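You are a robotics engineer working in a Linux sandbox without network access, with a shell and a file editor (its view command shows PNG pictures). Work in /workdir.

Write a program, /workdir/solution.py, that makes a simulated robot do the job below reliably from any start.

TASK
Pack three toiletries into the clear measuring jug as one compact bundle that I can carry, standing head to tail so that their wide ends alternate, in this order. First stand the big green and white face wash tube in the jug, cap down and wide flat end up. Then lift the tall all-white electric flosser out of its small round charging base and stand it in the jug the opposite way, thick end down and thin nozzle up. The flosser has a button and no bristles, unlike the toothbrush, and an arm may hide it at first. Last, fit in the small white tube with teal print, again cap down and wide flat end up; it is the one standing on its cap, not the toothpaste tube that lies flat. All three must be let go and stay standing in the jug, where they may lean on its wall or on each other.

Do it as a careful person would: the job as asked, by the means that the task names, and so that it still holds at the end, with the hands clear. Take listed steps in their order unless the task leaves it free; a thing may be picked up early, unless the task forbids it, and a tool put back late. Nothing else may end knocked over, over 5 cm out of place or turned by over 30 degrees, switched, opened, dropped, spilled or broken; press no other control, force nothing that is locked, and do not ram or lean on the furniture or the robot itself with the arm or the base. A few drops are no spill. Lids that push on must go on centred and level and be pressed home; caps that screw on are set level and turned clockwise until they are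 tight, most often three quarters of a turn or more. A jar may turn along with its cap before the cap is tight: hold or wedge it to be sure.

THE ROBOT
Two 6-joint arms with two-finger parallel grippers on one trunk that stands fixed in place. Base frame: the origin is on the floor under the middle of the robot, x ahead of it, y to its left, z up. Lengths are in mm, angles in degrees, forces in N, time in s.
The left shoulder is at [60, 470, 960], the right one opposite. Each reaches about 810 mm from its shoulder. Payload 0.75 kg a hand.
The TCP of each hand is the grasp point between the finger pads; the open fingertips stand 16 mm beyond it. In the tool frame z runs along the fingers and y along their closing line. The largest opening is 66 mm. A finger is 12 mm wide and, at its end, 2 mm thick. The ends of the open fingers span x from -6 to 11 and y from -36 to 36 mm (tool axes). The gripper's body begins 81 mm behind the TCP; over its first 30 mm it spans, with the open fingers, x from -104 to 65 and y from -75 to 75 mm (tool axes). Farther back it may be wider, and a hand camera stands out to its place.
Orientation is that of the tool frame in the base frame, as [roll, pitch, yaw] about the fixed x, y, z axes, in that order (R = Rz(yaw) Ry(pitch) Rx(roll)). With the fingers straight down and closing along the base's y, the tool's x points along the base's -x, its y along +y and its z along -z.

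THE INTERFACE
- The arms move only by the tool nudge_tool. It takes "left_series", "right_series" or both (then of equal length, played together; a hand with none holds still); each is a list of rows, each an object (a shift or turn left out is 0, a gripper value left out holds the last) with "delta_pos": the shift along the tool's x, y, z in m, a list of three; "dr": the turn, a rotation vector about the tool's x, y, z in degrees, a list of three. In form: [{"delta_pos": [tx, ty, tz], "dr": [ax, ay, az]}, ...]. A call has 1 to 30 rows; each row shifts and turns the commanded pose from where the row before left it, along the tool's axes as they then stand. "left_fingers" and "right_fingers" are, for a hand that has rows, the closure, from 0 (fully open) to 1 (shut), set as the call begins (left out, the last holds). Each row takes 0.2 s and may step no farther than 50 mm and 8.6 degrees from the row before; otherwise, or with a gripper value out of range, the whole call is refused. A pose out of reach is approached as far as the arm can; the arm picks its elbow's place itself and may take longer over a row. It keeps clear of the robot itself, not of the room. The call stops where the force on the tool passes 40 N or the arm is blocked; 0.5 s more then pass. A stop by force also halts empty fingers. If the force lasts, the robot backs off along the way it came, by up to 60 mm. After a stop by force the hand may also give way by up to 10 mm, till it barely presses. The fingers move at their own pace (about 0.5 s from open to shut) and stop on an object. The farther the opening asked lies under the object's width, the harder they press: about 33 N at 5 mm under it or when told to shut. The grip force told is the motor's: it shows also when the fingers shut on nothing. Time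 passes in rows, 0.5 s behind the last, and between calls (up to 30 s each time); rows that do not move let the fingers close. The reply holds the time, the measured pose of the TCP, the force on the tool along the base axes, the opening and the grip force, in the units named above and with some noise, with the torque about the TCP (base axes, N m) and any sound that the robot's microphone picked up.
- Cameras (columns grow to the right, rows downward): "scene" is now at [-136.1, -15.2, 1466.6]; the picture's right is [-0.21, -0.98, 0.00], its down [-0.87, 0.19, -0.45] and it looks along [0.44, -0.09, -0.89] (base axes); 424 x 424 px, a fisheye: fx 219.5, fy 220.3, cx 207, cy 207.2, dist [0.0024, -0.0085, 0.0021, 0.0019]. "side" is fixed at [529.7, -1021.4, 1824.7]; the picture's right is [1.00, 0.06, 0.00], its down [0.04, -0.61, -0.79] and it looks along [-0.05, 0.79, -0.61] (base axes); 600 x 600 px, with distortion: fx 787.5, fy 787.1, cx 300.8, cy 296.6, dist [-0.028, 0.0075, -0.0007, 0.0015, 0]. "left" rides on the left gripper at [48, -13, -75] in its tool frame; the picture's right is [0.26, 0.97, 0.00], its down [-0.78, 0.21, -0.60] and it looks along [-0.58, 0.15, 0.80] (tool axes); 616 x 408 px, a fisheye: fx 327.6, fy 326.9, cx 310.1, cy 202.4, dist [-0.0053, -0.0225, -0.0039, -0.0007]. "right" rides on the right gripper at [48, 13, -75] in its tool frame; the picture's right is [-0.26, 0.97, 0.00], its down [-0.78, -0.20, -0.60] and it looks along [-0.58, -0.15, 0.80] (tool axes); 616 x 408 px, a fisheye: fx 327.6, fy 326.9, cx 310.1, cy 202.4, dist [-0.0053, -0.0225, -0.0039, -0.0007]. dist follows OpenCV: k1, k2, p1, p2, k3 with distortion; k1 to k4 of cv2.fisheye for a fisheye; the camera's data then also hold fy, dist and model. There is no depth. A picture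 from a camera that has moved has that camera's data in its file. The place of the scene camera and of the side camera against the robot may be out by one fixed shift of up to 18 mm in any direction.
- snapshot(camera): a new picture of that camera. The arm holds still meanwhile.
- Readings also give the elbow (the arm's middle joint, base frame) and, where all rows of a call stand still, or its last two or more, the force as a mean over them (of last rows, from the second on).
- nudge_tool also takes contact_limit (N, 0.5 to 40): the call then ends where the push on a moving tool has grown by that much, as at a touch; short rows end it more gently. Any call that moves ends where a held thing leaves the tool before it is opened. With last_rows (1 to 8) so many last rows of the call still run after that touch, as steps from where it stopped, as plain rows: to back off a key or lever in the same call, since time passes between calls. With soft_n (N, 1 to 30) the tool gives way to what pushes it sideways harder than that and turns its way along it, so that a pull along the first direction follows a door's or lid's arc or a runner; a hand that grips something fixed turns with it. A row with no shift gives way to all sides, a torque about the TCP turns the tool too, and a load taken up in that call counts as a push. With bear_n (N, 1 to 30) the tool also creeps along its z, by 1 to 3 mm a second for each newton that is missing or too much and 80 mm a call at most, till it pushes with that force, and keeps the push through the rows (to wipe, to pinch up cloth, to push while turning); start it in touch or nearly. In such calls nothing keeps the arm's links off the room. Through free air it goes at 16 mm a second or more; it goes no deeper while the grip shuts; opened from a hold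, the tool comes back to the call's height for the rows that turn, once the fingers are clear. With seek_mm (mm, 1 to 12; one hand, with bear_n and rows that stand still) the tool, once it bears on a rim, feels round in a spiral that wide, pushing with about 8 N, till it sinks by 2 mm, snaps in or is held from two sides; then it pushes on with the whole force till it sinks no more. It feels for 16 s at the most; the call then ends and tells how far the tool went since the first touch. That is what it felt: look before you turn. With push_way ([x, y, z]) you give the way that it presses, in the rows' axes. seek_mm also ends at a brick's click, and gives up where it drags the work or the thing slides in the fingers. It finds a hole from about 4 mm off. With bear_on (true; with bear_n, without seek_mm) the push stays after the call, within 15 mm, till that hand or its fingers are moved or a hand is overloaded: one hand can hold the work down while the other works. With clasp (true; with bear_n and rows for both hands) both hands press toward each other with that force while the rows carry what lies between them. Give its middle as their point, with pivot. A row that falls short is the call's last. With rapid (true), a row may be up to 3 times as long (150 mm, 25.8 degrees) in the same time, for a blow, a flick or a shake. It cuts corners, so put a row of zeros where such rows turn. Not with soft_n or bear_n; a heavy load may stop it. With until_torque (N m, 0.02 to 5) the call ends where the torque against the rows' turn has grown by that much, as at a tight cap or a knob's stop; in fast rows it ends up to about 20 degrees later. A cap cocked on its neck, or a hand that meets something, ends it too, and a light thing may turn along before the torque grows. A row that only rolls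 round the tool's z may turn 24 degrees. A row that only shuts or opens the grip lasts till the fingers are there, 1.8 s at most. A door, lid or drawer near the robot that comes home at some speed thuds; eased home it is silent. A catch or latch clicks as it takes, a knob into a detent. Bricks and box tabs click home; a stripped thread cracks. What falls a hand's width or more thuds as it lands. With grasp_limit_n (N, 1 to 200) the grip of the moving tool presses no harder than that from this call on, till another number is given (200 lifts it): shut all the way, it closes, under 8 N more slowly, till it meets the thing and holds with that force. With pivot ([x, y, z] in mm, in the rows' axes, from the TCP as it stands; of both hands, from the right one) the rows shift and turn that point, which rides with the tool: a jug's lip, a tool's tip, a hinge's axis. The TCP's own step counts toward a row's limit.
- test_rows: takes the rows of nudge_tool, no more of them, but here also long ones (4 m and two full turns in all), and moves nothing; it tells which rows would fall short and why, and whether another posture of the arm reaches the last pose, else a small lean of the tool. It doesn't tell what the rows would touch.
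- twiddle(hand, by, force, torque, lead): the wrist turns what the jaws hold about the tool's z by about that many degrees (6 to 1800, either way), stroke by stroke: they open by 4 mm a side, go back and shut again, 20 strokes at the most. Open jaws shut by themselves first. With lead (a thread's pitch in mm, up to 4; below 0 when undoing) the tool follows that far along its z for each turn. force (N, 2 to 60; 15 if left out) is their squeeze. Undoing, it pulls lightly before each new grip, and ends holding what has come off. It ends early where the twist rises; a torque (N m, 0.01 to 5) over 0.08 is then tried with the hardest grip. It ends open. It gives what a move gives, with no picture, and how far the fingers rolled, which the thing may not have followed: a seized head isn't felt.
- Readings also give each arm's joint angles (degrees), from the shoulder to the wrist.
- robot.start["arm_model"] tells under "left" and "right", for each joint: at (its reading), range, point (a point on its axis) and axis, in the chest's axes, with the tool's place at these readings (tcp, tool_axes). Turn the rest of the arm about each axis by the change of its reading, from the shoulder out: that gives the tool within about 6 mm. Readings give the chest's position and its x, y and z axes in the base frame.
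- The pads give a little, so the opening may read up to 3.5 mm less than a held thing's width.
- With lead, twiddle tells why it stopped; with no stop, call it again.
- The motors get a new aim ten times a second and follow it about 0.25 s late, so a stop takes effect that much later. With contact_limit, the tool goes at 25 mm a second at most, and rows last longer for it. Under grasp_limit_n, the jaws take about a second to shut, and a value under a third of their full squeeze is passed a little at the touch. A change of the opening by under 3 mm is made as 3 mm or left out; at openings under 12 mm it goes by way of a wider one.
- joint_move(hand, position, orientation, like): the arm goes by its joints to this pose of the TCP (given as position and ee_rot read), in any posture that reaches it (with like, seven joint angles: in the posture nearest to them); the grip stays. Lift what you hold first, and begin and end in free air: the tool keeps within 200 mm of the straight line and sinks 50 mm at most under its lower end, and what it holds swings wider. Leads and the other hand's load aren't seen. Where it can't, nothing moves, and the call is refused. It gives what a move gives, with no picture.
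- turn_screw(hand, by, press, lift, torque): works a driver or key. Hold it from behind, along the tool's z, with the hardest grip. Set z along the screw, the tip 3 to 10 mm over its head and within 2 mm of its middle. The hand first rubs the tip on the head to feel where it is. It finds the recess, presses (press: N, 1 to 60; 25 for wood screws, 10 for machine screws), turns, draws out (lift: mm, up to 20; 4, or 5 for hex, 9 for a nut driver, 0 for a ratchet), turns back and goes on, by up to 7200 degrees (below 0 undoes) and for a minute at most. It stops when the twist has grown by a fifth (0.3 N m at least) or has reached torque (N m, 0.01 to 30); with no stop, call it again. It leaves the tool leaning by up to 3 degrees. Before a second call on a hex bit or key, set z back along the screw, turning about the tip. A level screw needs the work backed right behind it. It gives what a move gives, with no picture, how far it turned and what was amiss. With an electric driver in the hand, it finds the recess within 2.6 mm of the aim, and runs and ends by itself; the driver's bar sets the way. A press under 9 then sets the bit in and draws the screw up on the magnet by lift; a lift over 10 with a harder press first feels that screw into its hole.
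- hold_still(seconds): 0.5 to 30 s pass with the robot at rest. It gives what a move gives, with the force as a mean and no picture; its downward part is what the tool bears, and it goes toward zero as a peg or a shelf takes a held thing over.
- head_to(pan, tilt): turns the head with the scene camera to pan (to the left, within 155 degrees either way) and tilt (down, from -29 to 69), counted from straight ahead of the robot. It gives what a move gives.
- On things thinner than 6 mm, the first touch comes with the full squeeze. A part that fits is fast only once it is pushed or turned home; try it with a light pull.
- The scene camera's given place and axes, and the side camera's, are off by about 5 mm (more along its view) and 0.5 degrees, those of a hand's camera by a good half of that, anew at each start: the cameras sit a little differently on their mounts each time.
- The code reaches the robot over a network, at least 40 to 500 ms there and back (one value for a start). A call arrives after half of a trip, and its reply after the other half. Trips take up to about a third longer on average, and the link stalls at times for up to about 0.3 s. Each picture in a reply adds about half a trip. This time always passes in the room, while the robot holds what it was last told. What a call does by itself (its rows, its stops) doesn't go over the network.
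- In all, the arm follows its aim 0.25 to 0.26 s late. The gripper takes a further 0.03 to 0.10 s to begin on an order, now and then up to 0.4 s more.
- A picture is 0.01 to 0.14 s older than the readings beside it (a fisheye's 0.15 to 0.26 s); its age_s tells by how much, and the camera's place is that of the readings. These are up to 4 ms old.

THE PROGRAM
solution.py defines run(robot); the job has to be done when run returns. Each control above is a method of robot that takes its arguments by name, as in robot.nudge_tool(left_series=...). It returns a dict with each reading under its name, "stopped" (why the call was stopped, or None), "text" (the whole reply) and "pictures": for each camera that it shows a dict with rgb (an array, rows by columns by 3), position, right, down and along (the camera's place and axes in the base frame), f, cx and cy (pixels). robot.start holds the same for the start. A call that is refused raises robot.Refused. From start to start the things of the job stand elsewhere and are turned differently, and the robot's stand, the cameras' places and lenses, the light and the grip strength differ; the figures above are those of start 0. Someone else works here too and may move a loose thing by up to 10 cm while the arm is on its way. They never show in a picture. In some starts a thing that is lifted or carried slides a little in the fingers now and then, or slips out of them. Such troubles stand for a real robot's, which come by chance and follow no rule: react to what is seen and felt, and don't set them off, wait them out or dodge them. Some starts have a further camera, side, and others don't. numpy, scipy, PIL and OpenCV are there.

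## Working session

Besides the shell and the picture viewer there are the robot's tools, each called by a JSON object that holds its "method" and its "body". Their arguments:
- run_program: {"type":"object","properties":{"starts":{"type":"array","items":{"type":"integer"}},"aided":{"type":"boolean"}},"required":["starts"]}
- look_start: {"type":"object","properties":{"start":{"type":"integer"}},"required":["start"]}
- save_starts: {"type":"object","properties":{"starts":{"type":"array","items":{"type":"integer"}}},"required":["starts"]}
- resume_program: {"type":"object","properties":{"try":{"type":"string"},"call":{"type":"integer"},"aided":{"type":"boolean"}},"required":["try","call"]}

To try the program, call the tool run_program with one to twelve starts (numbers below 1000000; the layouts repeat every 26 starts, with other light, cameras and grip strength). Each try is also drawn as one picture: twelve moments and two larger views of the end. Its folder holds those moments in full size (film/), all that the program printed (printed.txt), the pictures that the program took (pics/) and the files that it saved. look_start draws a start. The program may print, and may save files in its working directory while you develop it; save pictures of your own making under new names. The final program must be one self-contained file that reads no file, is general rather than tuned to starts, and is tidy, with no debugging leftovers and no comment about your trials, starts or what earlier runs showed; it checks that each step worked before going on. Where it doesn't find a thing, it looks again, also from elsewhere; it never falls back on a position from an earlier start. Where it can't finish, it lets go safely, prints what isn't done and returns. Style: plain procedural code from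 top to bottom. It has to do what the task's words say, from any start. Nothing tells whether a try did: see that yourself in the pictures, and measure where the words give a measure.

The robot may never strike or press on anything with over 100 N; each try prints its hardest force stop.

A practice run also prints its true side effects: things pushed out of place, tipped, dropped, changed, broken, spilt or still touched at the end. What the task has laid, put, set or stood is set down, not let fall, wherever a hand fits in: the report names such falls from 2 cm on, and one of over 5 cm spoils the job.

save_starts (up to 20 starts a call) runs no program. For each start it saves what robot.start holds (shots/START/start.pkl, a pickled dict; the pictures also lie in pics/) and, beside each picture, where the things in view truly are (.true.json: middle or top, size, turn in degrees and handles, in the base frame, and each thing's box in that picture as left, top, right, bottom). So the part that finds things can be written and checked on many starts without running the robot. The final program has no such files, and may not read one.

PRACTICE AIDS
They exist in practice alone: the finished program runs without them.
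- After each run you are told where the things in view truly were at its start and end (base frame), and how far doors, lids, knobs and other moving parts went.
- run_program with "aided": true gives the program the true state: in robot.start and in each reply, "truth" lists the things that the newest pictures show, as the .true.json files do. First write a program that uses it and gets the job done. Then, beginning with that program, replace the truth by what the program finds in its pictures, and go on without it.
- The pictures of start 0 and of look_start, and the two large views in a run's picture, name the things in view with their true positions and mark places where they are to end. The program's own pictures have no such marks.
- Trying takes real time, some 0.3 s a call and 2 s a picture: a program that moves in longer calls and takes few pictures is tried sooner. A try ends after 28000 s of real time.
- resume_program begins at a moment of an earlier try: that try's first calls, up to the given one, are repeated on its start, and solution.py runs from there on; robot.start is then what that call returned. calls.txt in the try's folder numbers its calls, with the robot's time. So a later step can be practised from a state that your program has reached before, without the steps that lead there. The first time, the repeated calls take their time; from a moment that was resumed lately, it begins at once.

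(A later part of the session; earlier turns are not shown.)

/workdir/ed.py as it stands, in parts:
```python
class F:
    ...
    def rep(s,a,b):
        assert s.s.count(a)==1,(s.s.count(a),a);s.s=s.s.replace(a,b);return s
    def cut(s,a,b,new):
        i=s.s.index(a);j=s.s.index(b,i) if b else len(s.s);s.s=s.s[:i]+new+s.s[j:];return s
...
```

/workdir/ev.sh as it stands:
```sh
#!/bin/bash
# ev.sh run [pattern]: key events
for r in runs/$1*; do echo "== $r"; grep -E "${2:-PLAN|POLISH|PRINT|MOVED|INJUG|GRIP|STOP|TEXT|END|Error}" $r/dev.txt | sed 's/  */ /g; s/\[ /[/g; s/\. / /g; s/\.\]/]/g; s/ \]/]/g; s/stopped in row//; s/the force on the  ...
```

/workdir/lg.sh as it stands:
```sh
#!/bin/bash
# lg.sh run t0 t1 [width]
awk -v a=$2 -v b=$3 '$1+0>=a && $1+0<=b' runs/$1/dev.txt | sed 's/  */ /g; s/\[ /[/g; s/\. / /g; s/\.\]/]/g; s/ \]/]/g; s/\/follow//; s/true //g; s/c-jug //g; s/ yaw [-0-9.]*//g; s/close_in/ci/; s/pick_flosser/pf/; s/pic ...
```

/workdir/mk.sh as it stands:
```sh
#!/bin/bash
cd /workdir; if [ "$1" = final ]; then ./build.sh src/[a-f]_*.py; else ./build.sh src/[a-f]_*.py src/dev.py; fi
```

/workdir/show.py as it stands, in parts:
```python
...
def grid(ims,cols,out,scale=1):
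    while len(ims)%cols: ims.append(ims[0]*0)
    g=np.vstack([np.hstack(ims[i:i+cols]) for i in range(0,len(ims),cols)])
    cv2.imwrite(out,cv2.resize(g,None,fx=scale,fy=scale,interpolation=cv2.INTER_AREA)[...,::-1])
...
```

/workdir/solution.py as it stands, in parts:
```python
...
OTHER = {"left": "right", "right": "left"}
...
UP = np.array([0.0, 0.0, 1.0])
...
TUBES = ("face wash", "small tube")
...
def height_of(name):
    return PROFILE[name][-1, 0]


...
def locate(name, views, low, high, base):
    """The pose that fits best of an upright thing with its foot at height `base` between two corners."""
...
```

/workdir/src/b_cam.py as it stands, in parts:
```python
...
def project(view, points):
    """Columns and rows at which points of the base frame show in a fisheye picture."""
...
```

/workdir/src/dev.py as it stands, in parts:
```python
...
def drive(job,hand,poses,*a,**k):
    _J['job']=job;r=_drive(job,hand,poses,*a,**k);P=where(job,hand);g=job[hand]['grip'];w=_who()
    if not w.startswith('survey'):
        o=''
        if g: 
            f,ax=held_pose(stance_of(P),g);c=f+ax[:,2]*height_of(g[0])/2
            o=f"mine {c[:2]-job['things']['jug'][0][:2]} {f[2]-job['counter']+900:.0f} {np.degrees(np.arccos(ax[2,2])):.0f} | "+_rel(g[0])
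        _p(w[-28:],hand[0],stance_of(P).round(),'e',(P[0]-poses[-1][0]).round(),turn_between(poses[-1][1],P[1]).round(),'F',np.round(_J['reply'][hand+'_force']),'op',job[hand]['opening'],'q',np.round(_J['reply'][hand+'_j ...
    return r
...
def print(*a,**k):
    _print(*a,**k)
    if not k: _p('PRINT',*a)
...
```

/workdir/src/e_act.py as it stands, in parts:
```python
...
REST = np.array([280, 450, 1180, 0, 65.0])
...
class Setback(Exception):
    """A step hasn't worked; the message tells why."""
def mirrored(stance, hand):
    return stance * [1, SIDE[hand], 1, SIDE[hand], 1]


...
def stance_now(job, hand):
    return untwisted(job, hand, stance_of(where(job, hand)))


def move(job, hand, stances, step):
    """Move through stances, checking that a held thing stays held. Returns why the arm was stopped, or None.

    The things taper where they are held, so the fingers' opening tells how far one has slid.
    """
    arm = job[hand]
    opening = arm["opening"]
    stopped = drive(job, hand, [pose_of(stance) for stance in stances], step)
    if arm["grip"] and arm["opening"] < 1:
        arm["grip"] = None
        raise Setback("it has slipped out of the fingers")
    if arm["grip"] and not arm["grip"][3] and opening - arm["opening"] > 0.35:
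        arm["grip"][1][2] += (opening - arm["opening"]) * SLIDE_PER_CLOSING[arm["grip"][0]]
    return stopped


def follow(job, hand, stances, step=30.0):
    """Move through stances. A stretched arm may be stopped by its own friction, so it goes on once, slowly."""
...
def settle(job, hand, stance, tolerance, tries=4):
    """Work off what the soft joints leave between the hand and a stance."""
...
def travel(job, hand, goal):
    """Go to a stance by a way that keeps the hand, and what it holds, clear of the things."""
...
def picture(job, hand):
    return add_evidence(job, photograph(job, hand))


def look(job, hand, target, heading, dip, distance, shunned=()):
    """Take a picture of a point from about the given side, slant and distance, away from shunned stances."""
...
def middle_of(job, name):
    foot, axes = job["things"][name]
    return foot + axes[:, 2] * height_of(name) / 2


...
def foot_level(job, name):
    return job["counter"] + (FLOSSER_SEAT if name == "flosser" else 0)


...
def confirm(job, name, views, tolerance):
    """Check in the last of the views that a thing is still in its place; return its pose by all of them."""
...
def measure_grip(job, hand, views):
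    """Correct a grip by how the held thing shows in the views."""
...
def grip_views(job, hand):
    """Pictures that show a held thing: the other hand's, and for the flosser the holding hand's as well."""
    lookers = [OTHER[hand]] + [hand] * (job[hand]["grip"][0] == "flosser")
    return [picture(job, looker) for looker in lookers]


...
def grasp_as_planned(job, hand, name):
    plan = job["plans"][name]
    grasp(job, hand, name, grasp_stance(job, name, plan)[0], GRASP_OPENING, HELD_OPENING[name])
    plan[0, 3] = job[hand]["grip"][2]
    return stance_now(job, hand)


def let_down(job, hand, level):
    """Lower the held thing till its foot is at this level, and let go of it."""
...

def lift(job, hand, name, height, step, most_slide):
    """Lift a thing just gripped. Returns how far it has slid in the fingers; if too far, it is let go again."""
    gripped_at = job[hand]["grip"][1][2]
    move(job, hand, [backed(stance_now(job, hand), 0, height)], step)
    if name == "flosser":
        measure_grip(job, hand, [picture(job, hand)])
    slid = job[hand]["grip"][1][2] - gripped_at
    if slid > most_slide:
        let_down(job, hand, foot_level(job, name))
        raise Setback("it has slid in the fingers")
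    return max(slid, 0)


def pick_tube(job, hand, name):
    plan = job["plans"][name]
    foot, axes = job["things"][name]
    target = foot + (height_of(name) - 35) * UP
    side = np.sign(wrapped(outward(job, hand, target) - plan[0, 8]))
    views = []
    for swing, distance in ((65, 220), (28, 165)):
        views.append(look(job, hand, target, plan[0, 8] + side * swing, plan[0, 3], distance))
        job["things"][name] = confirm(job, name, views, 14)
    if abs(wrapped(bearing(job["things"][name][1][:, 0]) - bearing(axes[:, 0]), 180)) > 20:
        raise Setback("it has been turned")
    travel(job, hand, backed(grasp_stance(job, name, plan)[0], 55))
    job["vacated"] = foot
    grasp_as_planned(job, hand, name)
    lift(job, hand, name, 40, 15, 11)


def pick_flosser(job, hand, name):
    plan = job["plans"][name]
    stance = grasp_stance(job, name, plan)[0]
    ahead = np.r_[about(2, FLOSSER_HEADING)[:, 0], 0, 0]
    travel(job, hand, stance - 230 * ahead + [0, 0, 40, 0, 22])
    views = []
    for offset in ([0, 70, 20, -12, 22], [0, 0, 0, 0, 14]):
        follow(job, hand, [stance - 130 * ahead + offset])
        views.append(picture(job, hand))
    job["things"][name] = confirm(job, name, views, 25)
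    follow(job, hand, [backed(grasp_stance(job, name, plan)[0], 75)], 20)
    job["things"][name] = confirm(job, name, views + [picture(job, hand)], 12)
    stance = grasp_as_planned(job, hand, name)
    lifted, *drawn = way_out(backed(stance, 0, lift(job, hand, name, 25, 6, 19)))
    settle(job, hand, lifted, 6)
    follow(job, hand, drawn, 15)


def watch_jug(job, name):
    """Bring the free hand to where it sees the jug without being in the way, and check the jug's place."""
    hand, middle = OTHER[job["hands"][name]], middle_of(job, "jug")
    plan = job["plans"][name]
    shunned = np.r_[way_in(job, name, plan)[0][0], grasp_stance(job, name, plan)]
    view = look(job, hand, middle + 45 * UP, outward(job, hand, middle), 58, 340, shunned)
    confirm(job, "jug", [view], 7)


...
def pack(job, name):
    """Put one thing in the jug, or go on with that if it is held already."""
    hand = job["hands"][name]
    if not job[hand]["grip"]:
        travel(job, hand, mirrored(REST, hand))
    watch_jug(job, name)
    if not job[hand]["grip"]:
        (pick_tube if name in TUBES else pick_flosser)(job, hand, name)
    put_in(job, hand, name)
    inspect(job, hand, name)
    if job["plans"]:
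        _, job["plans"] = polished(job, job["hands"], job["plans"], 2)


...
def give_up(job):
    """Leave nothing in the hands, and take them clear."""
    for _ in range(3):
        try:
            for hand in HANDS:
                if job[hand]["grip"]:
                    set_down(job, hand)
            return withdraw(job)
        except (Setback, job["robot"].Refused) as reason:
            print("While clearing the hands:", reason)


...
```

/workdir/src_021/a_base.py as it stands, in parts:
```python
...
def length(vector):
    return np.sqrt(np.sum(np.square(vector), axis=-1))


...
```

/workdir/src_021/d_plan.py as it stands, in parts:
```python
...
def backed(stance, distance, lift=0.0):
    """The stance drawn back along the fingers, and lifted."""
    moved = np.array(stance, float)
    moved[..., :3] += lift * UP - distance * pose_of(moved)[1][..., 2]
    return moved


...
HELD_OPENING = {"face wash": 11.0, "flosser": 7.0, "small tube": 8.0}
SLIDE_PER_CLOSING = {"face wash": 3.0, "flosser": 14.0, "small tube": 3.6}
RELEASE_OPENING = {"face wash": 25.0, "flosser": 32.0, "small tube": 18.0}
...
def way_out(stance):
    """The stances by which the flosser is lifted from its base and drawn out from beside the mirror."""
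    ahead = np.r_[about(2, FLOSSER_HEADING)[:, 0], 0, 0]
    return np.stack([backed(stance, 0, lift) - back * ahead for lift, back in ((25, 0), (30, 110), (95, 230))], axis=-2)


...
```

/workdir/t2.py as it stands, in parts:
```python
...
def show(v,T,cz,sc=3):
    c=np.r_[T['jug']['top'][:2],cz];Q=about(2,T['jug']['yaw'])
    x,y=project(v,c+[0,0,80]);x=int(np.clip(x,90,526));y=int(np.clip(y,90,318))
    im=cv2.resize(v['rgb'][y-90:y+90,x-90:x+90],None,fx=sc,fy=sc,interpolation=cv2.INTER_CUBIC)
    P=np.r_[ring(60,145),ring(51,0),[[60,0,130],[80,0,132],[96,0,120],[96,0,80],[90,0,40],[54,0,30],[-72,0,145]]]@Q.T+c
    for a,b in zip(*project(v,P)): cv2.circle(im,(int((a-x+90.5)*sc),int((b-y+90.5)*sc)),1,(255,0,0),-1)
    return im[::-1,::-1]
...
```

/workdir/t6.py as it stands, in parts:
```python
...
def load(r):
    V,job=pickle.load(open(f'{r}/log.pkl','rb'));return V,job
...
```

```bash
cd /workdir
cat > /tmp/e3.py <<'EOF'
from ed import F
with F('src/d_plan.py') as f:
    f.rep('SLIDE_PER_CLOSING = {"face wash": 3.0, "flosser": 14.0, "small tube": 3.6}','SLIDE_PER_CLOSING = {"face wash": 3.0, "flosser": 0.0, "small tube": 3.6}')
with F('src/e_act.py') as f:
    f.rep("The things taper where they are held, so the fingers' opening tells how far one has slid.","The tubes taper where they are held, so the fingers' opening tells how far one has slid.")
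    f.cut('''def lift(job, hand''','''def pick_tube''','''def lift(job, hand, name, height, step, most_slide):
    """Lift a thing just gripped. Returns how far it has slid in the fingers; if too far, it is let go again."""
    if name == "flosser":
        measure_grip(job, hand, grip_views(job, hand))
    gripped_at = job[hand]["grip"][1][2]
    move(job, hand, [backed(stance_now(job, hand), 0, height)], step)
    if name == "flosser":
        measure_grip(job, hand, grip_views(job, hand))
    slid = job[hand]["grip"][1][2] - gripped_at
    if slid > most_slide:
        let_down(job, hand, foot_level(job, name))
        raise Setback("it has slid in the fingers")
    return max(slid, 0)


''')
    f.rep('''    plan = job["plans"][name]
    foot, axes = job["things"][name]
    target = foot + (height_of(name) - 35) * UP
''','''    watch_jug(job, name)
    plan = job["plans"][name]
    foot, axes = job["things"][name]
    target = foot + (height_of(name) - 35) * UP
''')
    f.rep('''    travel(job, hand, stance - 230 * ahead + [0, 0, 40, 0, 22])
''','''    look(job, OTHER[hand], middle_of(job, name), 38, 48, 430, way_out(stance))
    travel(job, hand, stance - 230 * ahead + [0, 0, 40, 0, 22])
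''')
    f.rep('''    job["things"][name] = confirm(job, name, views + [picture(job, hand)], 12)
''','''    foot = job["things"][name][0]
    job["things"][name] = locate(name, views + [picture(job, hand)], foot - 2, foot + 2, foot[2])
''')
    f.rep('''    lifted, *drawn = way_out(backed(stance, 0, lift(job, hand, name, 25, 6, 19)))
    settle(job, hand, lifted, 6)
    follow(job, hand, drawn, 15)
''','''    slid = lift(job, hand, name, 25, 6, 19)
    lifted, *drawn = way_out(backed(stance, 0, max(slid - 6, 0)))
    settle(job, hand, lifted, 6)
    follow(job, hand, drawn, 15)
    watch_jug(job, name)
''')
    f.rep('''    if not job[hand]["grip"]:
        travel(job, hand, mirrored(REST, hand))
    watch_jug(job, name)
    if not job[hand]["grip"]:
        (pick_tube if name in TUBES else pick_flosser)(job, hand, name)
''','''    if job[hand]["grip"]:
        watch_jug(job, name)
    else:
        travel(job, hand, mirrored(REST, hand))
        (pick_tube if name in TUBES else pick_flosser)(job, hand, name)
''')
with F('src/dev.py') as f:
    f.rep("'op',job[hand]['opening'],'q'","'op',job[hand]['opening'],_J['reply'][hand+'_grip_force'],'q'")
EOF
PYTHONPATH=. python3 /tmp/e3.py && ./mk.sh && python3 -c "import ast;ast.parse(open('solution.py').read())"
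```

```text
(no output)
```

{"method": "run_program", "body": {"starts": [13,17,18,20], "aided": true}}

```text
start 13: the program ran to its end; ended at 335 s after 135 calls; force stops 0; side effects: none; picture: runs/023_start13/film.png
truly, at the start (base frame, mm): face wash tube middle [361.0, 103.0, 970.0], turned 89.0 degrees; jug top [410.0, -40.0, 904.0], turned 0.0 degrees; power flosser middle [728.0, 366.0, 1036.0], turned -78.0 degrees; muscle gel tube middle [338.0, -154.0, 956.0], turned -97.0 degrees; hairbrush middle [394.0, 222.0, 930.0], turned -7.0 degrees; white face cloth middle [429.0, 241.0, 907.0], its own corners [[286.0, 148.0, 905.0], [290.0, 152.0, 910.0], [589.0, 186.0, 908.0], [586.0, 189.0, 903.0]], 50% lying open; measuring jug middle [425.0, -40.0, 972.0], turned 0.0 degrees; mirror light knob middle [631.0, 242.0, 955.0], turned to 0.0 degrees (shut 0.0, open 90.0); lighted mirror head middle [677.0, 229.0, 1282.0], turned to 29.6 degrees (shut -10.0, open 32.0); main tap lever middle [701.0, -534.0, 1010.0], turned to -0.0 degrees (shut 0.0, open 24.0); lighted make-up mirror middle [677.0, 229.0, 1096.0], turned -95.0 degrees; tall pad jar lid middle [734.0, -440.0, 1081.0], turned -90.0 degrees; jewelry box lid middle [634.0, -1.0, 973.0], turned to -0.0 degrees (shut 0.0, open 92.0)
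truly, at the end (base frame, mm): face wash tube middle [432.0, -49.0, 974.0], turned 114.0 degrees; jug top [410.0, -40.0, 904.0], turned 0.0 degrees; power flosser middle [402.0, -14.0, 1023.0], turned -99.0 degrees; muscle gel tube middle [390.0, -64.0, 960.0], turned -144.0 degrees; white face cloth middle [429.0, 241.0, 907.0], its own corners [[286.0, 148.0, 905.0], [290.0, 152.0, 910.0], [589.0, 186.0, 908.0], [586.0, 189.0, 903.0]], 50% lying open; hairbrush middle [394.0, 222.0, 930.0], turned -7.0 degrees
truly, parts that move: mirror light knob turns from 0 (shut) to 90 (open) degrees: 0 at the start, 0 to 0 on the way, 0 at the end; lighted mirror head turns from -10 (shut) to 32 (open) degrees: 29.6 at the start, 29.6 to 29.6 on the way, 29.6 at the end; main tap lever turns from 0 (shut) to 24 (open) degrees: -0 at the start, -0 to -0 on the way, -0 at the end; jewelry box lid turns from 0 (shut) to 92 (open) degrees: -0 at the start, -0 to -0 on the way, -0 at the end; top vanity drawer slides from 0 (shut) to 380 (open) mm: 0 at the start, 0 to 0 on the way, 0 at the end; box clasp turns from 0 (shut) to 80 (open) degrees: -0 at the start, -0 to -0 on the way, -0 at the end; flosser button slides from 0 (shut) to 2 (open) mm: -0 at the start, -0 to -0 on the way, -0 at the end; soap pump slides from 0 (shut) to 12 (open) mm: -0 at the start, -0 to -0 on the way, -0 at the end
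All three stand in the jug.

start 17: the program ran to its end; ended at 465 s after 167 calls; force stops 0; side effects: none; picture: runs/023_start17/film.png
truly, at the start (base frame, mm): face wash tube middle [407.0, 22.0, 970.0], turned -155.0 degrees; jug top [474.0, -99.0, 904.0], turned -15.0 degrees; power flosser middle [778.0, 316.0, 1036.0], turned -78.0 degrees; muscle gel tube middle [468.0, -319.0, 956.0], turned 34.0 degrees; measuring jug middle [488.0, -103.0, 972.0], turned -15.0 degrees; hairbrush middle [444.0, 172.0, 930.0], turned -7.0 degrees; white face cloth middle [479.0, 191.0, 907.0], its own corners [[336.0, 98.0, 905.0], [340.0, 102.0, 910.0], [639.0, 136.0, 908.0], [636.0, 139.0, 903.0]], 50% lying open; box clasp middle [602.0, -52.0, 944.0], turned to -0.0 degrees (shut 0.0, open 80.0); bandage box middle [628.0, -220.0, 951.0], turned -90.0 degrees; wrapped bandage middle [633.0, -219.0, 944.0], its own corners [[591.0, -204.0, 902.0], [591.0, -234.0, 902.0], [662.0, -234.0, 996.0], [662.0, -204.0, 996.0]], 68% lying open; wrapped bandage middle [639.0, -221.0, 949.0], its own corners [[602.0, -206.0, 902.0], [602.0, -236.0, 902.0], [665.0, -236.0, 1004.0], [665.0, -206.0, 1004.0]], 60% lying open; wrapped bandage middle [645.0, -219.0, 954.0], its own corners [[614.0, -204.0, 902.0], [614.0, -234.0, 902.0], [667.0, -234.0, 1010.0], [667.0, -204.0, 1010.0]], 49% lying open; wrapped bandage middle [649.0, -221.0, 957.0], its own corners [[622.0, -206.0, 902.0], [622.0, -236.0, 902.0], [668.0, -236.0, 1014.0], [668.0, -206.0, 1014.0]], 45% lying open; wrapped bandage middle [652.0, -219.0, 958.0], its own corners [[629.0, -204.0, 902.0], [629.0, -234.0, 902.0], [669.0, -234.0, 1017.0], [669.0, -204.0, 1017.0]], 42% lying open
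truly, at the end (base frame, mm): face wash tube middle [481.0, -122.0, 974.0], turned -142.0 degrees; jug top [474.0, -99.0, 904.0], turned -15.0 degrees; power flosser middle [494.0, -78.0, 1023.0], turned -107.0 degrees; muscle gel tube middle [454.0, -89.0, 960.0], turned 68.0 degrees; white face cloth middle [479.0, 191.0, 907.0], its own corners [[336.0, 98.0, 905.0], [340.0, 102.0, 910.0], [639.0, 136.0, 908.0], [636.0, 139.0, 903.0]], 50% lying open; hairbrush middle [444.0, 172.0, 930.0], turned -7.0 degrees
truly, parts that move: box clasp turns from 0 (shut) to 80 (open) degrees: -0 at the start, -0 to -0 on the way, -0 at the end; top vanity drawer slides from 0 (shut) to 380 (open) mm: 0 at the start, 0 to 0 on the way, 0 at the end; mirror light knob turns from 0 (shut) to 90 (open) degrees: 0 at the start, 0 to 0 on the way, 0 at the end; lighted mirror head turns from -10 (shut) to 32 (open) degrees: 29.6 at the start, 29.6 to 29.6 on the way, 29.6 at the end; flosser button slides from 0 (shut) to 2 (open) mm: -0 at the start, -0 to -0 on the way, -0 at the end; soap pump slides from 0 (shut) to 12 (open) mm: -0 at the start, -0 to -0 on the way, -0 at the end; corner tap lever turns from 0 (shut) to 24 (open) degrees: -0 at the start, -0 to -0 on the way, -0 at the end; white mirror head turns from -15 (shut) to 35 (open) degrees: 17.1 at the start, 17.1 to 17.1 on the way, 17.1 at the end
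Setback with the face wash: it has slid in the fingers
All three stand in the jug.

start 18: the program ran to its end; ended at 556 s after 209 calls; force stops 0; side effects: none; picture: runs/023_start18/film.png
truly, at the start (base frame, mm): face wash tube middle [399.0, 111.0, 970.0], turned -14.0 degrees; jug top [454.0, -67.0, 904.0], turned -158.0 degrees; power flosser middle [778.0, 366.0, 1036.0], turned -78.0 degrees; muscle gel tube middle [401.0, -212.0, 956.0], turned -155.0 degrees; measuring jug middle [440.0, -72.0, 972.0], turned -158.0 degrees; hairbrush middle [444.0, 222.0, 930.0], turned -7.0 degrees; white face cloth middle [479.0, 240.0, 907.0], its own corners [[336.0, 148.0, 905.0], [340.0, 152.0, 910.0], [639.0, 186.0, 908.0], [636.0, 189.0, 903.0]], 50% lying open; box clasp middle [602.0, -2.0, 944.0], turned to -0.0 degrees (shut 0.0, open 80.0); bandage box middle [628.0, -170.0, 951.0], turned -90.0 degrees; wrapped bandage middle [633.0, -169.0, 944.0], its own corners [[591.0, -154.0, 902.0], [591.0, -184.0, 902.0], [662.0, -184.0, 996.0], [662.0, -154.0, 996.0]], 68% lying open; wrapped bandage middle [639.0, -171.0, 949.0], its own corners [[602.0, -156.0, 902.0], [602.0, -186.0, 902.0], [665.0, -186.0, 1004.0], [665.0, -156.0, 1004.0]], 60% lying open; wrapped bandage middle [645.0, -169.0, 954.0], its own corners [[614.0, -154.0, 902.0], [614.0, -184.0, 902.0], [667.0, -184.0, 1010.0], [667.0, -154.0, 1010.0]], 49% lying open; wrapped bandage middle [649.0, -171.0, 957.0], its own corners [[622.0, -156.0, 902.0], [622.0, -186.0, 902.0], [668.0, -186.0, 1014.0], [668.0, -156.0, 1014.0]], 45% lying open; tub lid middle [707.0, -54.0, 1038.0], turned -72.0 degrees
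truly, at the end (base frame, mm): face wash tube middle [439.0, -112.0, 974.0], turned -109.0 degrees; jug top [460.0, -111.0, 904.0], turned 171.0 degrees; power flosser middle [478.0, -93.0, 1023.0], turned -150.0 degrees; muscle gel tube middle [471.0, -142.0, 960.0], turned -174.0 degrees; white face cloth middle [479.0, 240.0, 907.0], its own corners [[336.0, 148.0, 905.0], [340.0, 152.0, 910.0], [639.0, 186.0, 908.0], [636.0, 189.0, 903.0]], 50% lying open; hairbrush middle [444.0, 222.0, 930.0], turned -7.0 degrees; measuring jug middle [446.0, -109.0, 972.0], turned 171.0 degrees; flosser button middle [470.0, -81.0, 1026.0], slid to -0.0 (shut 0.0, open 2.0)
truly, parts that move: box clasp turns from 0 (shut) to 80 (open) degrees: -0 at the start, -0 to -0 on the way, -0 at the end; top vanity drawer slides from 0 (shut) to 380 (open) mm: 0 at the start, 0 to 0 on the way, 0 at the end; mirror light knob turns from 0 (shut) to 90 (open) degrees: 0 at the start, 0 to 0 on the way, 0 at the end; lighted mirror head turns from -10 (shut) to 32 (open) degrees: 29.6 at the start, 29.6 to 29.6 on the way, 29.6 at the end; flosser button slides from 0 (shut) to 2 (open) mm: -0 at the start, -0 to -0 on the way, -0 at the end; soap pump slides from 0 (shut) to 12 (open) mm: -0 at the start, -0 to -0 on the way, -0 at the end; corner tap lever turns from 0 (shut) to 24 (open) degrees: -0 at the start, -0 to -0 on the way, -0 at the end; white mirror head turns from -15 (shut) to 35 (open) degrees: 17.1 at the start, 17.1 to 17.1 on the way, 17.1 at the end
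Setback with the flosser: it has slid in the fingers
Setback with the small tube: the jug is no longer where it was
All three stand in the jug.

start 20: the program ran to its end; ended at 392 s after 141 calls; force stops 1, the hardest at 40 N; side effects: none; picture: runs/023_start20/film.png
truly, at the start (base frame, mm): face wash tube middle [423.0, 18.0, 970.0], turned -176.0 degrees; jug top [487.0, -105.0, 904.0], turned -109.0 degrees; power flosser middle [778.0, 316.0, 1036.0], turned -78.0 degrees; muscle gel tube middle [327.0, -261.0, 956.0], turned -153.0 degrees; measuring jug middle [482.0, -119.0, 972.0], turned -109.0 degrees; hairbrush middle [444.0, 172.0, 930.0], turned -7.0 degrees; white face cloth middle [479.0, 191.0, 907.0], its own corners [[336.0, 98.0, 905.0], [340.0, 102.0, 910.0], [639.0, 136.0, 908.0], [636.0, 139.0, 903.0]], 50% lying open; box clasp middle [602.0, -52.0, 944.0], turned to -0.0 degrees (shut 0.0, open 80.0); bandage box middle [628.0, -220.0, 951.0], turned -90.0 degrees; wrapped bandage middle [633.0, -219.0, 944.0], its own corners [[591.0, -204.0, 902.0], [591.0, -234.0, 902.0], [662.0, -234.0, 996.0], [662.0, -204.0, 996.0]], 68% lying open; wrapped bandage middle [639.0, -221.0, 949.0], its own corners [[602.0, -206.0, 902.0], [602.0, -236.0, 902.0], [665.0, -236.0, 1004.0], [665.0, -206.0, 1004.0]], 60% lying open
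truly, at the end (base frame, mm): face wash tube middle [467.0, -92.0, 974.0], turned -135.0 degrees; jug top [487.0, -105.0, 904.0], turned -109.0 degrees; power flosser middle [512.0, -88.0, 1023.0], turned -116.0 degrees; muscle gel tube middle [496.0, -126.0, 960.0], turned -176.0 degrees; white face cloth middle [479.0, 191.0, 907.0], its own corners [[336.0, 98.0, 905.0], [340.0, 102.0, 910.0], [639.0, 136.0, 908.0], [636.0, 139.0, 903.0]], 50% lying open; hairbrush middle [444.0, 172.0, 930.0], turned -7.0 degrees
truly, parts that move: box clasp turns from 0 (shut) to 80 (open) degrees: -0 at the start, -0 to -0 on the way, -0 at the end; top vanity drawer slides from 0 (shut) to 380 (open) mm: 0 at the start, 0 to 0 on the way, 0 at the end; mirror light knob turns from 0 (shut) to 90 (open) degrees: 0 at the start, 0 to 0 on the way, 0 at the end; lighted mirror head turns from -10 (shut) to 32 (open) degrees: 29.6 at the start, 29.6 to 29.6 on the way, 29.6 at the end; flosser button slides from 0 (shut) to 2 (open) mm: -0 at the start, -0 to -0 on the way, -0 at the end; soap pump slides from 0 (shut) to 12 (open) mm: -0 at the start, -0 to -0 on the way, -0 at the end; corner tap lever turns from 0 (shut) to 24 (open) degrees: -0 at the start, -0 to -0 on the way, -0 at the end; white mirror head turns from -15 (shut) to 35 (open) degrees: 17.1 at the start, 17.1 to 17.1 on the way, 17.1 at the end
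All three stand in the jug.
```

```bash
cd /workdir; ./ev.sh 023 'PRINT|MOVED|GRIP flos|STOP|TEXT|END|Error|CONFIRM flos|lift/grip_views' | cut -c1-130
```

```text
== runs/023_start13
 156.4 MOVED face wash tube [431 -48 978] -> [432 -49 974] 115.0 0
 189.9 CONFIRM flosser [-2.4 1 0] 0.52 err [-5.7 -5.4] 78
 199.6 pick_flosser/lift/grip_views PHOTO 26 r
 199.6 pick_flosser/lift/grip_views PHOTO 27 l
 199.6 GRIP flosser [1 -0 181.5 23.6] -> [-3.8 0.3 181.4 23.2] 0.42 0.27
 203.0 pick_flosser/lift/grip_views PHOTO 28 r
 203.0 pick_flosser/lift/grip_views PHOTO 29 l
 203.0 GRIP flosser [-3.8 0.3 181.4 23.2] -> [-5 0.7 187.1 22.8] 0.46 0.37
 221.2 GRIP flosser [-5 0.7 187.1 22.8] -> [4.7 1.3 185.4 25.7] 0.53 0.43
 227.6 GRIP flosser [4.7 1.3 185.4 25.7] -> [4 1.4 185.6 25.9] 0.35 0.37
 235.4 GRIP flosser [4 1.4 185.6 25.9] -> [3.3 1.2 185.9 25.5] 0.33 0.42
 239.4 MOVED power flosser [397 -11 1025] -> [401 -13 1023] -99.0 0
 312.7 MOVED muscle gel tube [393 -61 973] -> [390 -64 960] -144.0 0
 335.2 PRINT All three stand in the jug.
 335.2 END real 375
== runs/023_start17
 140.3 PRINT Setback with the face wash: it has slid in the fingers
 282.6 MOVED face wash tube [482 -119 981] -> [481 -122 974] -142.0 0
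 317.5 CONFIRM flosser [-5.2 0.6 0] 0.55 err [-5.8 5.6] 78
 327.8 pick_flosser/lift/grip_views PHOTO 35 r
 327.8 pick_flosser/lift/grip_views PHOTO 36 l
 327.8 GRIP flosser [-0 0 183.6 19.5] -> [-9.3 -1 185.7 19.7] 0.45 0.40
 331.2 pick_flosser/lift/grip_views PHOTO 37 r
 331.2 pick_flosser/lift/grip_views PHOTO 38 l
 331.2 GRIP flosser [-9.3 -1 185.7 19.7] -> [-8.5 -1 185.9 19.6] 0.39 0.38
 350.3 GRIP flosser [-8.5 -1 185.9 19.6] -> [-6.9 -1.1 186.8 26.9] 0.20 0.43
 357.7 GRIP flosser [-6.9 -1.1 186.8 26.9] -> [6.2 -0.6 185 31.4] 0.48 0.28
 365.7 GRIP flosser [6.2 -0.6 185 31.4] -> [6.1 0.4 185.7 31.4] 0.44 0.40
 442.4 MOVED muscle gel tube [453 -90 976] -> [454 -89 960] 68.0 0
 464.5 PRINT All three stand in the jug.
 464.5 END real 488
== runs/023_start18
 157.7 MOVED face wash tube [439 -85 978] -> [441 -83 974] -74.0 0
 190.7 CONFIRM flosser [1.2 0.3 0] 0.62 err [3.8 3.2] 78
 199.9 pick_flosser/lift/grip_views PHOTO 26 r
 199.9 pick_flosser/lift/grip_views PHOTO 27 l
 199.9 GRIP flosser [-0.2 0 183 21.3] -> [-1.3 0.2 184.5 20.9] 0.35 0.50
 202.7 pick_flosser/lift/grip_views PHOTO 28 r
 202.7 pick_flosser/lift/grip_views PHOTO 29 l
 202.7 GRIP flosser [-1.3 0.2 184.5 20.9] -> [-0.6 0.7 206.8 20.5] 0.41 0.42
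 208.5 PRINT Setback with the flosser: it has slid in the fingers
 340.2 CONFIRM flosser [-2 0.2 0] 0.59 err [3.2 4.2] 83
 349.4 pick_flosser/lift/grip_views PHOTO 44 r
 349.4 pick_flosser/lift/grip_views PHOTO 45 l
 349.4 GRIP flosser [-1.1 -0 182.6 20.5] -> [-1.6 0.2 183.8 20.3] 0.35 0.46
 352.2 pick_flosser/lift/grip_views PHOTO 46 r
 352.2 pick_flosser/lift/grip_views PHOTO 47 l
 352.2 GRIP flosser [-1.6 0.2 183.8 20.3] -> [-2.5 0.5 184.2 20.3] 0.44 0.48
 373.6 GRIP flosser [-2.5 0.5 184.2 20.3] -> [2.6 0.8 185.4 30.1] 0.45 0.37
 381.3 GRIP flosser [2.6 0.8 185.4 30.1] -> [3.5 0.4 185.4 30.5] 0.47 0.31
 388.9 GRIP flosser [3.5 0.4 185.4 30.5] -> [3.7 0.2 184.9 30.6] 0.19 0.33
 396.2 MOVED power flosser [450 -38 1023] -> [453 -39 1023] -116.0 0
 464.7 MOVED muscle gel tube [480 -75 973] -> [477 -79 960] -119.0 1
 467.4 MOVED face wash tube [441 -83 974] -> [440 -88 974] -91.0 1
 474.5 MOVED face wash tube [440 -88 974] -> [439 -112 974] -109.0 0
 474.5 MOVED jug [454 -67 904] -> [460 -111 904] 171.0 None
 474.5 MOVED power flosser [453 -39 1023] -> [477 -94 1023] -150.0 0
 474.5 MOVED muscle gel tube [477 -79 960] -> [471 -142 960] -174.0 0
 486.8 PRINT Setback with the small tube: the jug is no longer where it was
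 556.5 PRINT All three stand in the jug.
 556.5 END real 567
== runs/023_start20
 174.2 MOVED face wash tube [470 -89 983] -> [467 -92 974] -135.0 0
 212.5 CONFIRM flosser [-0.6 0.9 0] 0.50 err [3.3 -2] 78
 224.6 pick_flosser/lift/grip_views PHOTO 26 r
 224.6 pick_flosser/lift/grip_views PHOTO 27 l
 224.6 GRIP flosser [0.1 0 182.7 17.5] -> [0.4 -0.3 185.3 19.4] 0.39 0.39
 228.7 pick_flosser/lift/grip_views PHOTO 28 r
 228.7 pick_flosser/lift/grip_views PHOTO 29 l
 228.7 GRIP flosser [0.4 -0.3 185.3 19.4] -> [0.7 -0.6 185.5 19.4] 0.34 0.44
 231.9 STOP  5 (left hand): the force on the tool passed its limit at 40 N (the readings are from after the stop); the commanded p
 257.7 GRIP flosser [0.7 -0.6 185.5 19.4] -> [1.4 -1 185.7 22.6] 0.39 0.45
 267.7 GRIP flosser [1.4 -1 185.7 22.6] -> [1.7 -0.8 185.8 23.1] 0.52 0.47
 276.4 GRIP flosser [1.7 -0.8 185.8 23.1] -> [1.6 -0.7 185.8 23.3] 0.48 0.40
 283.9 MOVED power flosser [511 -90 1024] -> [512 -87 1023] -116.0 1
 368.2 MOVED muscle gel tube [496 -126 972] -> [496 -126 960] -176.0 0
 391.6 PRINT All three stand in the jug.
 391.6 END real 413
```

```bash
cd /workdir && ./lg.sh 023_start18 440 476 220; echo; ./lg.sh 023_start18 196 209 220; echo; ./lg.sh 023_start20 222 252 220; grep -E "PLAN|POLISH|^ *[0-9.]+     " runs/023_start18/dev.txt | sed 's/  */ /g; s/\. / /g' | cut -c1-200
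```

```text
 441.6 pt/lift r [406 -216 1040 24 70] e [1 -3 -3] [0 0 0] F [-0 -1 -11] op 8.8 21.4 q [95 -4 66 16] mine [-53.4 -151.3] 937 0 | smal [-52 -149] foot 937 tilt 1
 448.5 pi/travel r [476 -92 1183 62 52] e [3 0 -2] [0 0 0] F [-23 -17 -21] op 8.1 22.1 q [39 16 84 -23] mine [23.7 -14.5] 1085 17 | smal [24 -12] foot 1077 tilt 17
 448.5 pi/grip_views PHOTO 60 l
 448.5 CONFIRM jug [-0 -0.3 0] 0.41 err [5.5 2] -6
 448.5 GRIP small tube [-0 -0 107.4 69.4] -> [-1.8 0.1 106.7 69.3] 0.29
 450.9 pi/settle r [474 -89 1164 61 53] e [0 2 0] [0 -0 -0] F [26 17 17] op 8.1 21.8 q [45 15 80 -23] mine [22.3 -10.1] 1065 16 | smal [22 -9] foot 1058 tilt 16
 453.7 pi/lower r [479 -86 1132 61 57] e [1 -1 2] [0 -0 0] F [4 2 7] op 8.1 21.3 q [46 14 80 -22] mine [25.1 -10.8] 1030 12 | smal [25 -10] foot 1025 tilt 12
 453.7 pi/lower/grip_views PHOTO 61 l
 453.7 GRIP small tube [-1.8 0.1 106.7 69.3] -> [-1.7 0.1 106.3 69] 0.30
 457.3 pi/lower r [482 -77 1077 61 64] e [0 -1 -0] [0 0 -0] F [-24 -19 -16] op 8.1 22.3 q [47 11 80 -22] mine [26 -7.5] 973 5 | smal [26 -7] foot 970 tilt 5
 460.2 pi/lower r [485 -71 1039 61 68] e [-1 1 -2] [-0 -0 -0] F [-23 -19 -13] op 8.1 21.9 q [47 9 81 -21] mine [26.6 -3.5] 935 1 | smal [27 -3] foot 934 tilt 1
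 460.2 pi/lower/grip_views PHOTO 62 l
 460.2 GRIP small tube [-1.7 0.1 106.3 69] -> [-3.4 0.1 105.4 74] 0.11
 463.0 pi/lower r [487 -70 1022 61 75] e [1 0 -0] [-0 0 -0] F [-25 -23 -14] op 8.1 21.8 q [33 7 92 -20] mine [28.9 -3.2] 919 1 | smal [26 -8] foot 915 tilt 6
 464.7 MOVED muscle gel tube [480 -75 973] -> [477 -79 960] -119.0 1
 464.7 pi r fingers 18 -> 18.0 0.0
 467.4 MOVED face wash tube [441 -83 974] -> [440 -88 974] -91.0 1
 467.4 pi r [473 -88 1027 61 83] e [-7 -4 -52] [-3 8 1] F [-4 -3 -5] op 17.8 0.0 q [16 7 110 -19] 
 467.4 inspect PHOTO 63 l
 474.5 MOVED face wash tube [440 -88 974] -> [439 -112 974] -109.0 0
 474.5 MOVED jug [454 -67 904] -> [460 -111 904] 171.0 None
 474.5 MOVED power flosser [453 -39 1023] -> [477 -94 1023] -150.0 0
 474.5 MOVED muscle gel tube [477 -79 960] -> [471 -142 960] -174.0 0

 196.8 osser/grasp_as_planned/grasp l [750 377 1109 -13 21] e [1 0 -3] [0 0 -0] F [-24 2 -7] op 43.6 0.0 q [57 20 24 -19] 
 198.8 osser/grasp_as_planned/grasp l [781 370 1098 -13 21] e [-0 0 -1] [-0 0 -0] F [-20 2 -4] op 43.6 0.1 q [44 16 28 -14] 
 199.9 pf/grasp_as_planned/grasp l fingers 0 -> 6.4 22.2
 199.9 pf/lift/grip_views PHOTO 26 r
 199.9 pf/lift/grip_views PHOTO 27 l
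 199.9 GRIP flosser [-0.2 0 183 21.3] -> [-1.3 0.2 184.5 20.9] 0.35 0.50
 202.7 pf/lift l [783 370 1120 -13 21] e [2 0 -2] [-0 -0 0] F [-31 2 -10] op 4.6 22.1 q [35 13 34 -11] mine [325 434.8] 938 0 | flos [324 433] foot 917 tilt 0
 202.7 pf/lift/grip_views PHOTO 28 r
 202.7 pf/lift/grip_views PHOTO 29 l
 202.7 GRIP flosser [-1.3 0.2 184.5 20.9] -> [-0.6 0.7 206.8 20.5] 0.41 0.42
 204.7 pf/lift/let_down l [784 369 1120 -13 21] e [0 -1 1] [0 -0 -0] F [-20 2 -2] op 4.6 21.9 q [35 13 34 -11] mine [324 433.6] 916 1 | flos [324 432] foot 917 tilt 0
 205.9 pf/lift/let_down l fingers 35 -> 34.8 0.2
 208.5 pf/lift/let_down l [731 380 1137 -13 22] e [1 -1 -3] [-0 0 0] F [24 -2 5] op 34.8 0.0 q [60 17 26 -16] 
 208.5 PRINT Setback with the flosser: it has slid in the fingers

 222.8 osser/grasp_as_planned/grasp l [782 317 1097 -12 18] e [1 3 -1] [-0 0 -0] F [-30 7 -9] op 44.1 0.1 q [43 3 22 0] 
 224.6 pf/grasp_as_planned/grasp l fingers 0 -> 4.8 22.6
 224.6 pf/lift/grip_views PHOTO 26 r
 224.6 pf/lift/grip_views PHOTO 27 l
 224.6 GRIP flosser [0.1 0 182.7 17.5] -> [0.4 -0.3 185.3 19.4] 0.39 0.39
 228.7 pf/lift l [782 317 1119 -12 18] e [-0 0 -4] [-0 0 -0] F [-35 8 -12] op 4.8 22.9 q [37 3 28 1] mine [296.6 420.1] 936 1 | flos [291 423] foot 939 tilt 1
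 228.7 pf/lift/grip_views PHOTO 28 r
 228.7 pf/lift/grip_views PHOTO 29 l
 228.7 GRIP flosser [0.4 -0.3 185.3 19.4] -> [0.7 -0.6 185.5 19.4] 0.34 0.44
 231.9 STOP  5 (left hand): the force on the tool passed its limit at 40 N (the readings are from after the stop); the commanded pose is now the mea
 231.9 pf l [776 316 1117 -13 18] e [218 -52 -76] [0 1 -0] F [-32 7 -11] op 4.8 23.2 q [41 4 26 0] mine [290.4 420.2] 934 1 | flos [285 423] foot 937 tilt 1
 241.8 pf l [555 367 1201 -12 16] e [-3 -1 9] [-0 -1 -0] F [16 -3 3] op 4.8 22.8 q [101 6 15 -2] mine [71.8 470.9] 1018 3 | flos [65 473] foot 1019 tilt 2
 247.7 losser/watch_jug/look/travel r [314 -233 1151 41 57] e [-1 -1 5] [-0 -1 -0] F [8 10 7] op 65.5 0.1 q [100 -4 68 -0] 
 247.7 pf/watch_jug/look PHOTO 30 r
 247.7 CONFIRM jug [-0.1 -4 0] 0.50 err [-0.6 -2.6] -3
 65.3 PLAN 2.43
 65.3 face wash left [-14 -19 -75 47 10 -8 37 -8 -14 1 127.]
 65.3 flosser left [ -5 27 -73 21 6 21 -1 -0 -13 2 184.]
 65.3 small tube right [ 29 0 66 69 12 -12 -29 16 26 0 105.]
 166.9 POLISH 2.06 [ -5 27 -73 21 6 20 -0 -0 -13 2 184.] [ 29 0 67 70 13 -11 -30 16 27 0 105.]
 307.5 PLAN 2.23
 307.5 flosser left [ -1 28 -38 20 7 16 -2 -2 -13 0 184.]
 307.5 small tube right [ 28 -6 62 68 16 0 4 16 25 -1 105.]
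 403.6 POLISH 1.7 [ 28 -5 62 70 17 0 5 16 25 -1 105.]
```

```bash
cd /workdir && cat > crop2.py <<'EOF'
# crop around a thing's point: python3 crop2.py name dz size run:idx ...
import sys;sys.path.insert(0,'/workdir')
from show import *
ims=[];n,dz,S=sys.argv[1],float(sys.argv[2]),float(sys.argv[3])
for a in sys.argv[4:]:
    r,i=a.split(':');V,job=pickle.load(open(f'runs/{r}/log.pkl','rb'));v,m=V[int(i)]
    J=m['things'][n][0]+[0,0,dz];x,y=project(v,J[None]);s=328*S/length(v['place']-J);print(a,round(length(v['place']-J)))
    ims.append(np.ascontiguousarray(cv2.resize(cv2.getRectSubPix(v['rgb'],(int(s),int(s)),(float(x[0]),float(y[0]))),(400,400),interpolation=cv2.INTER_CUBIC)[::-1,::-1]))
grid(ims,3,'v/show.png')
EOF
OMP_NUM_THREADS=1 python3 crop2.py flosser 200 460 023_start13:26 023_start13:28 023_start18:28 023_start17:35 023_start17:37 023_start20:28
```

```text
023_start13:26 466
023_start13:28 466
023_start18:28 497
023_start17:35 471
023_start17:37 471
023_start20:28 465
```

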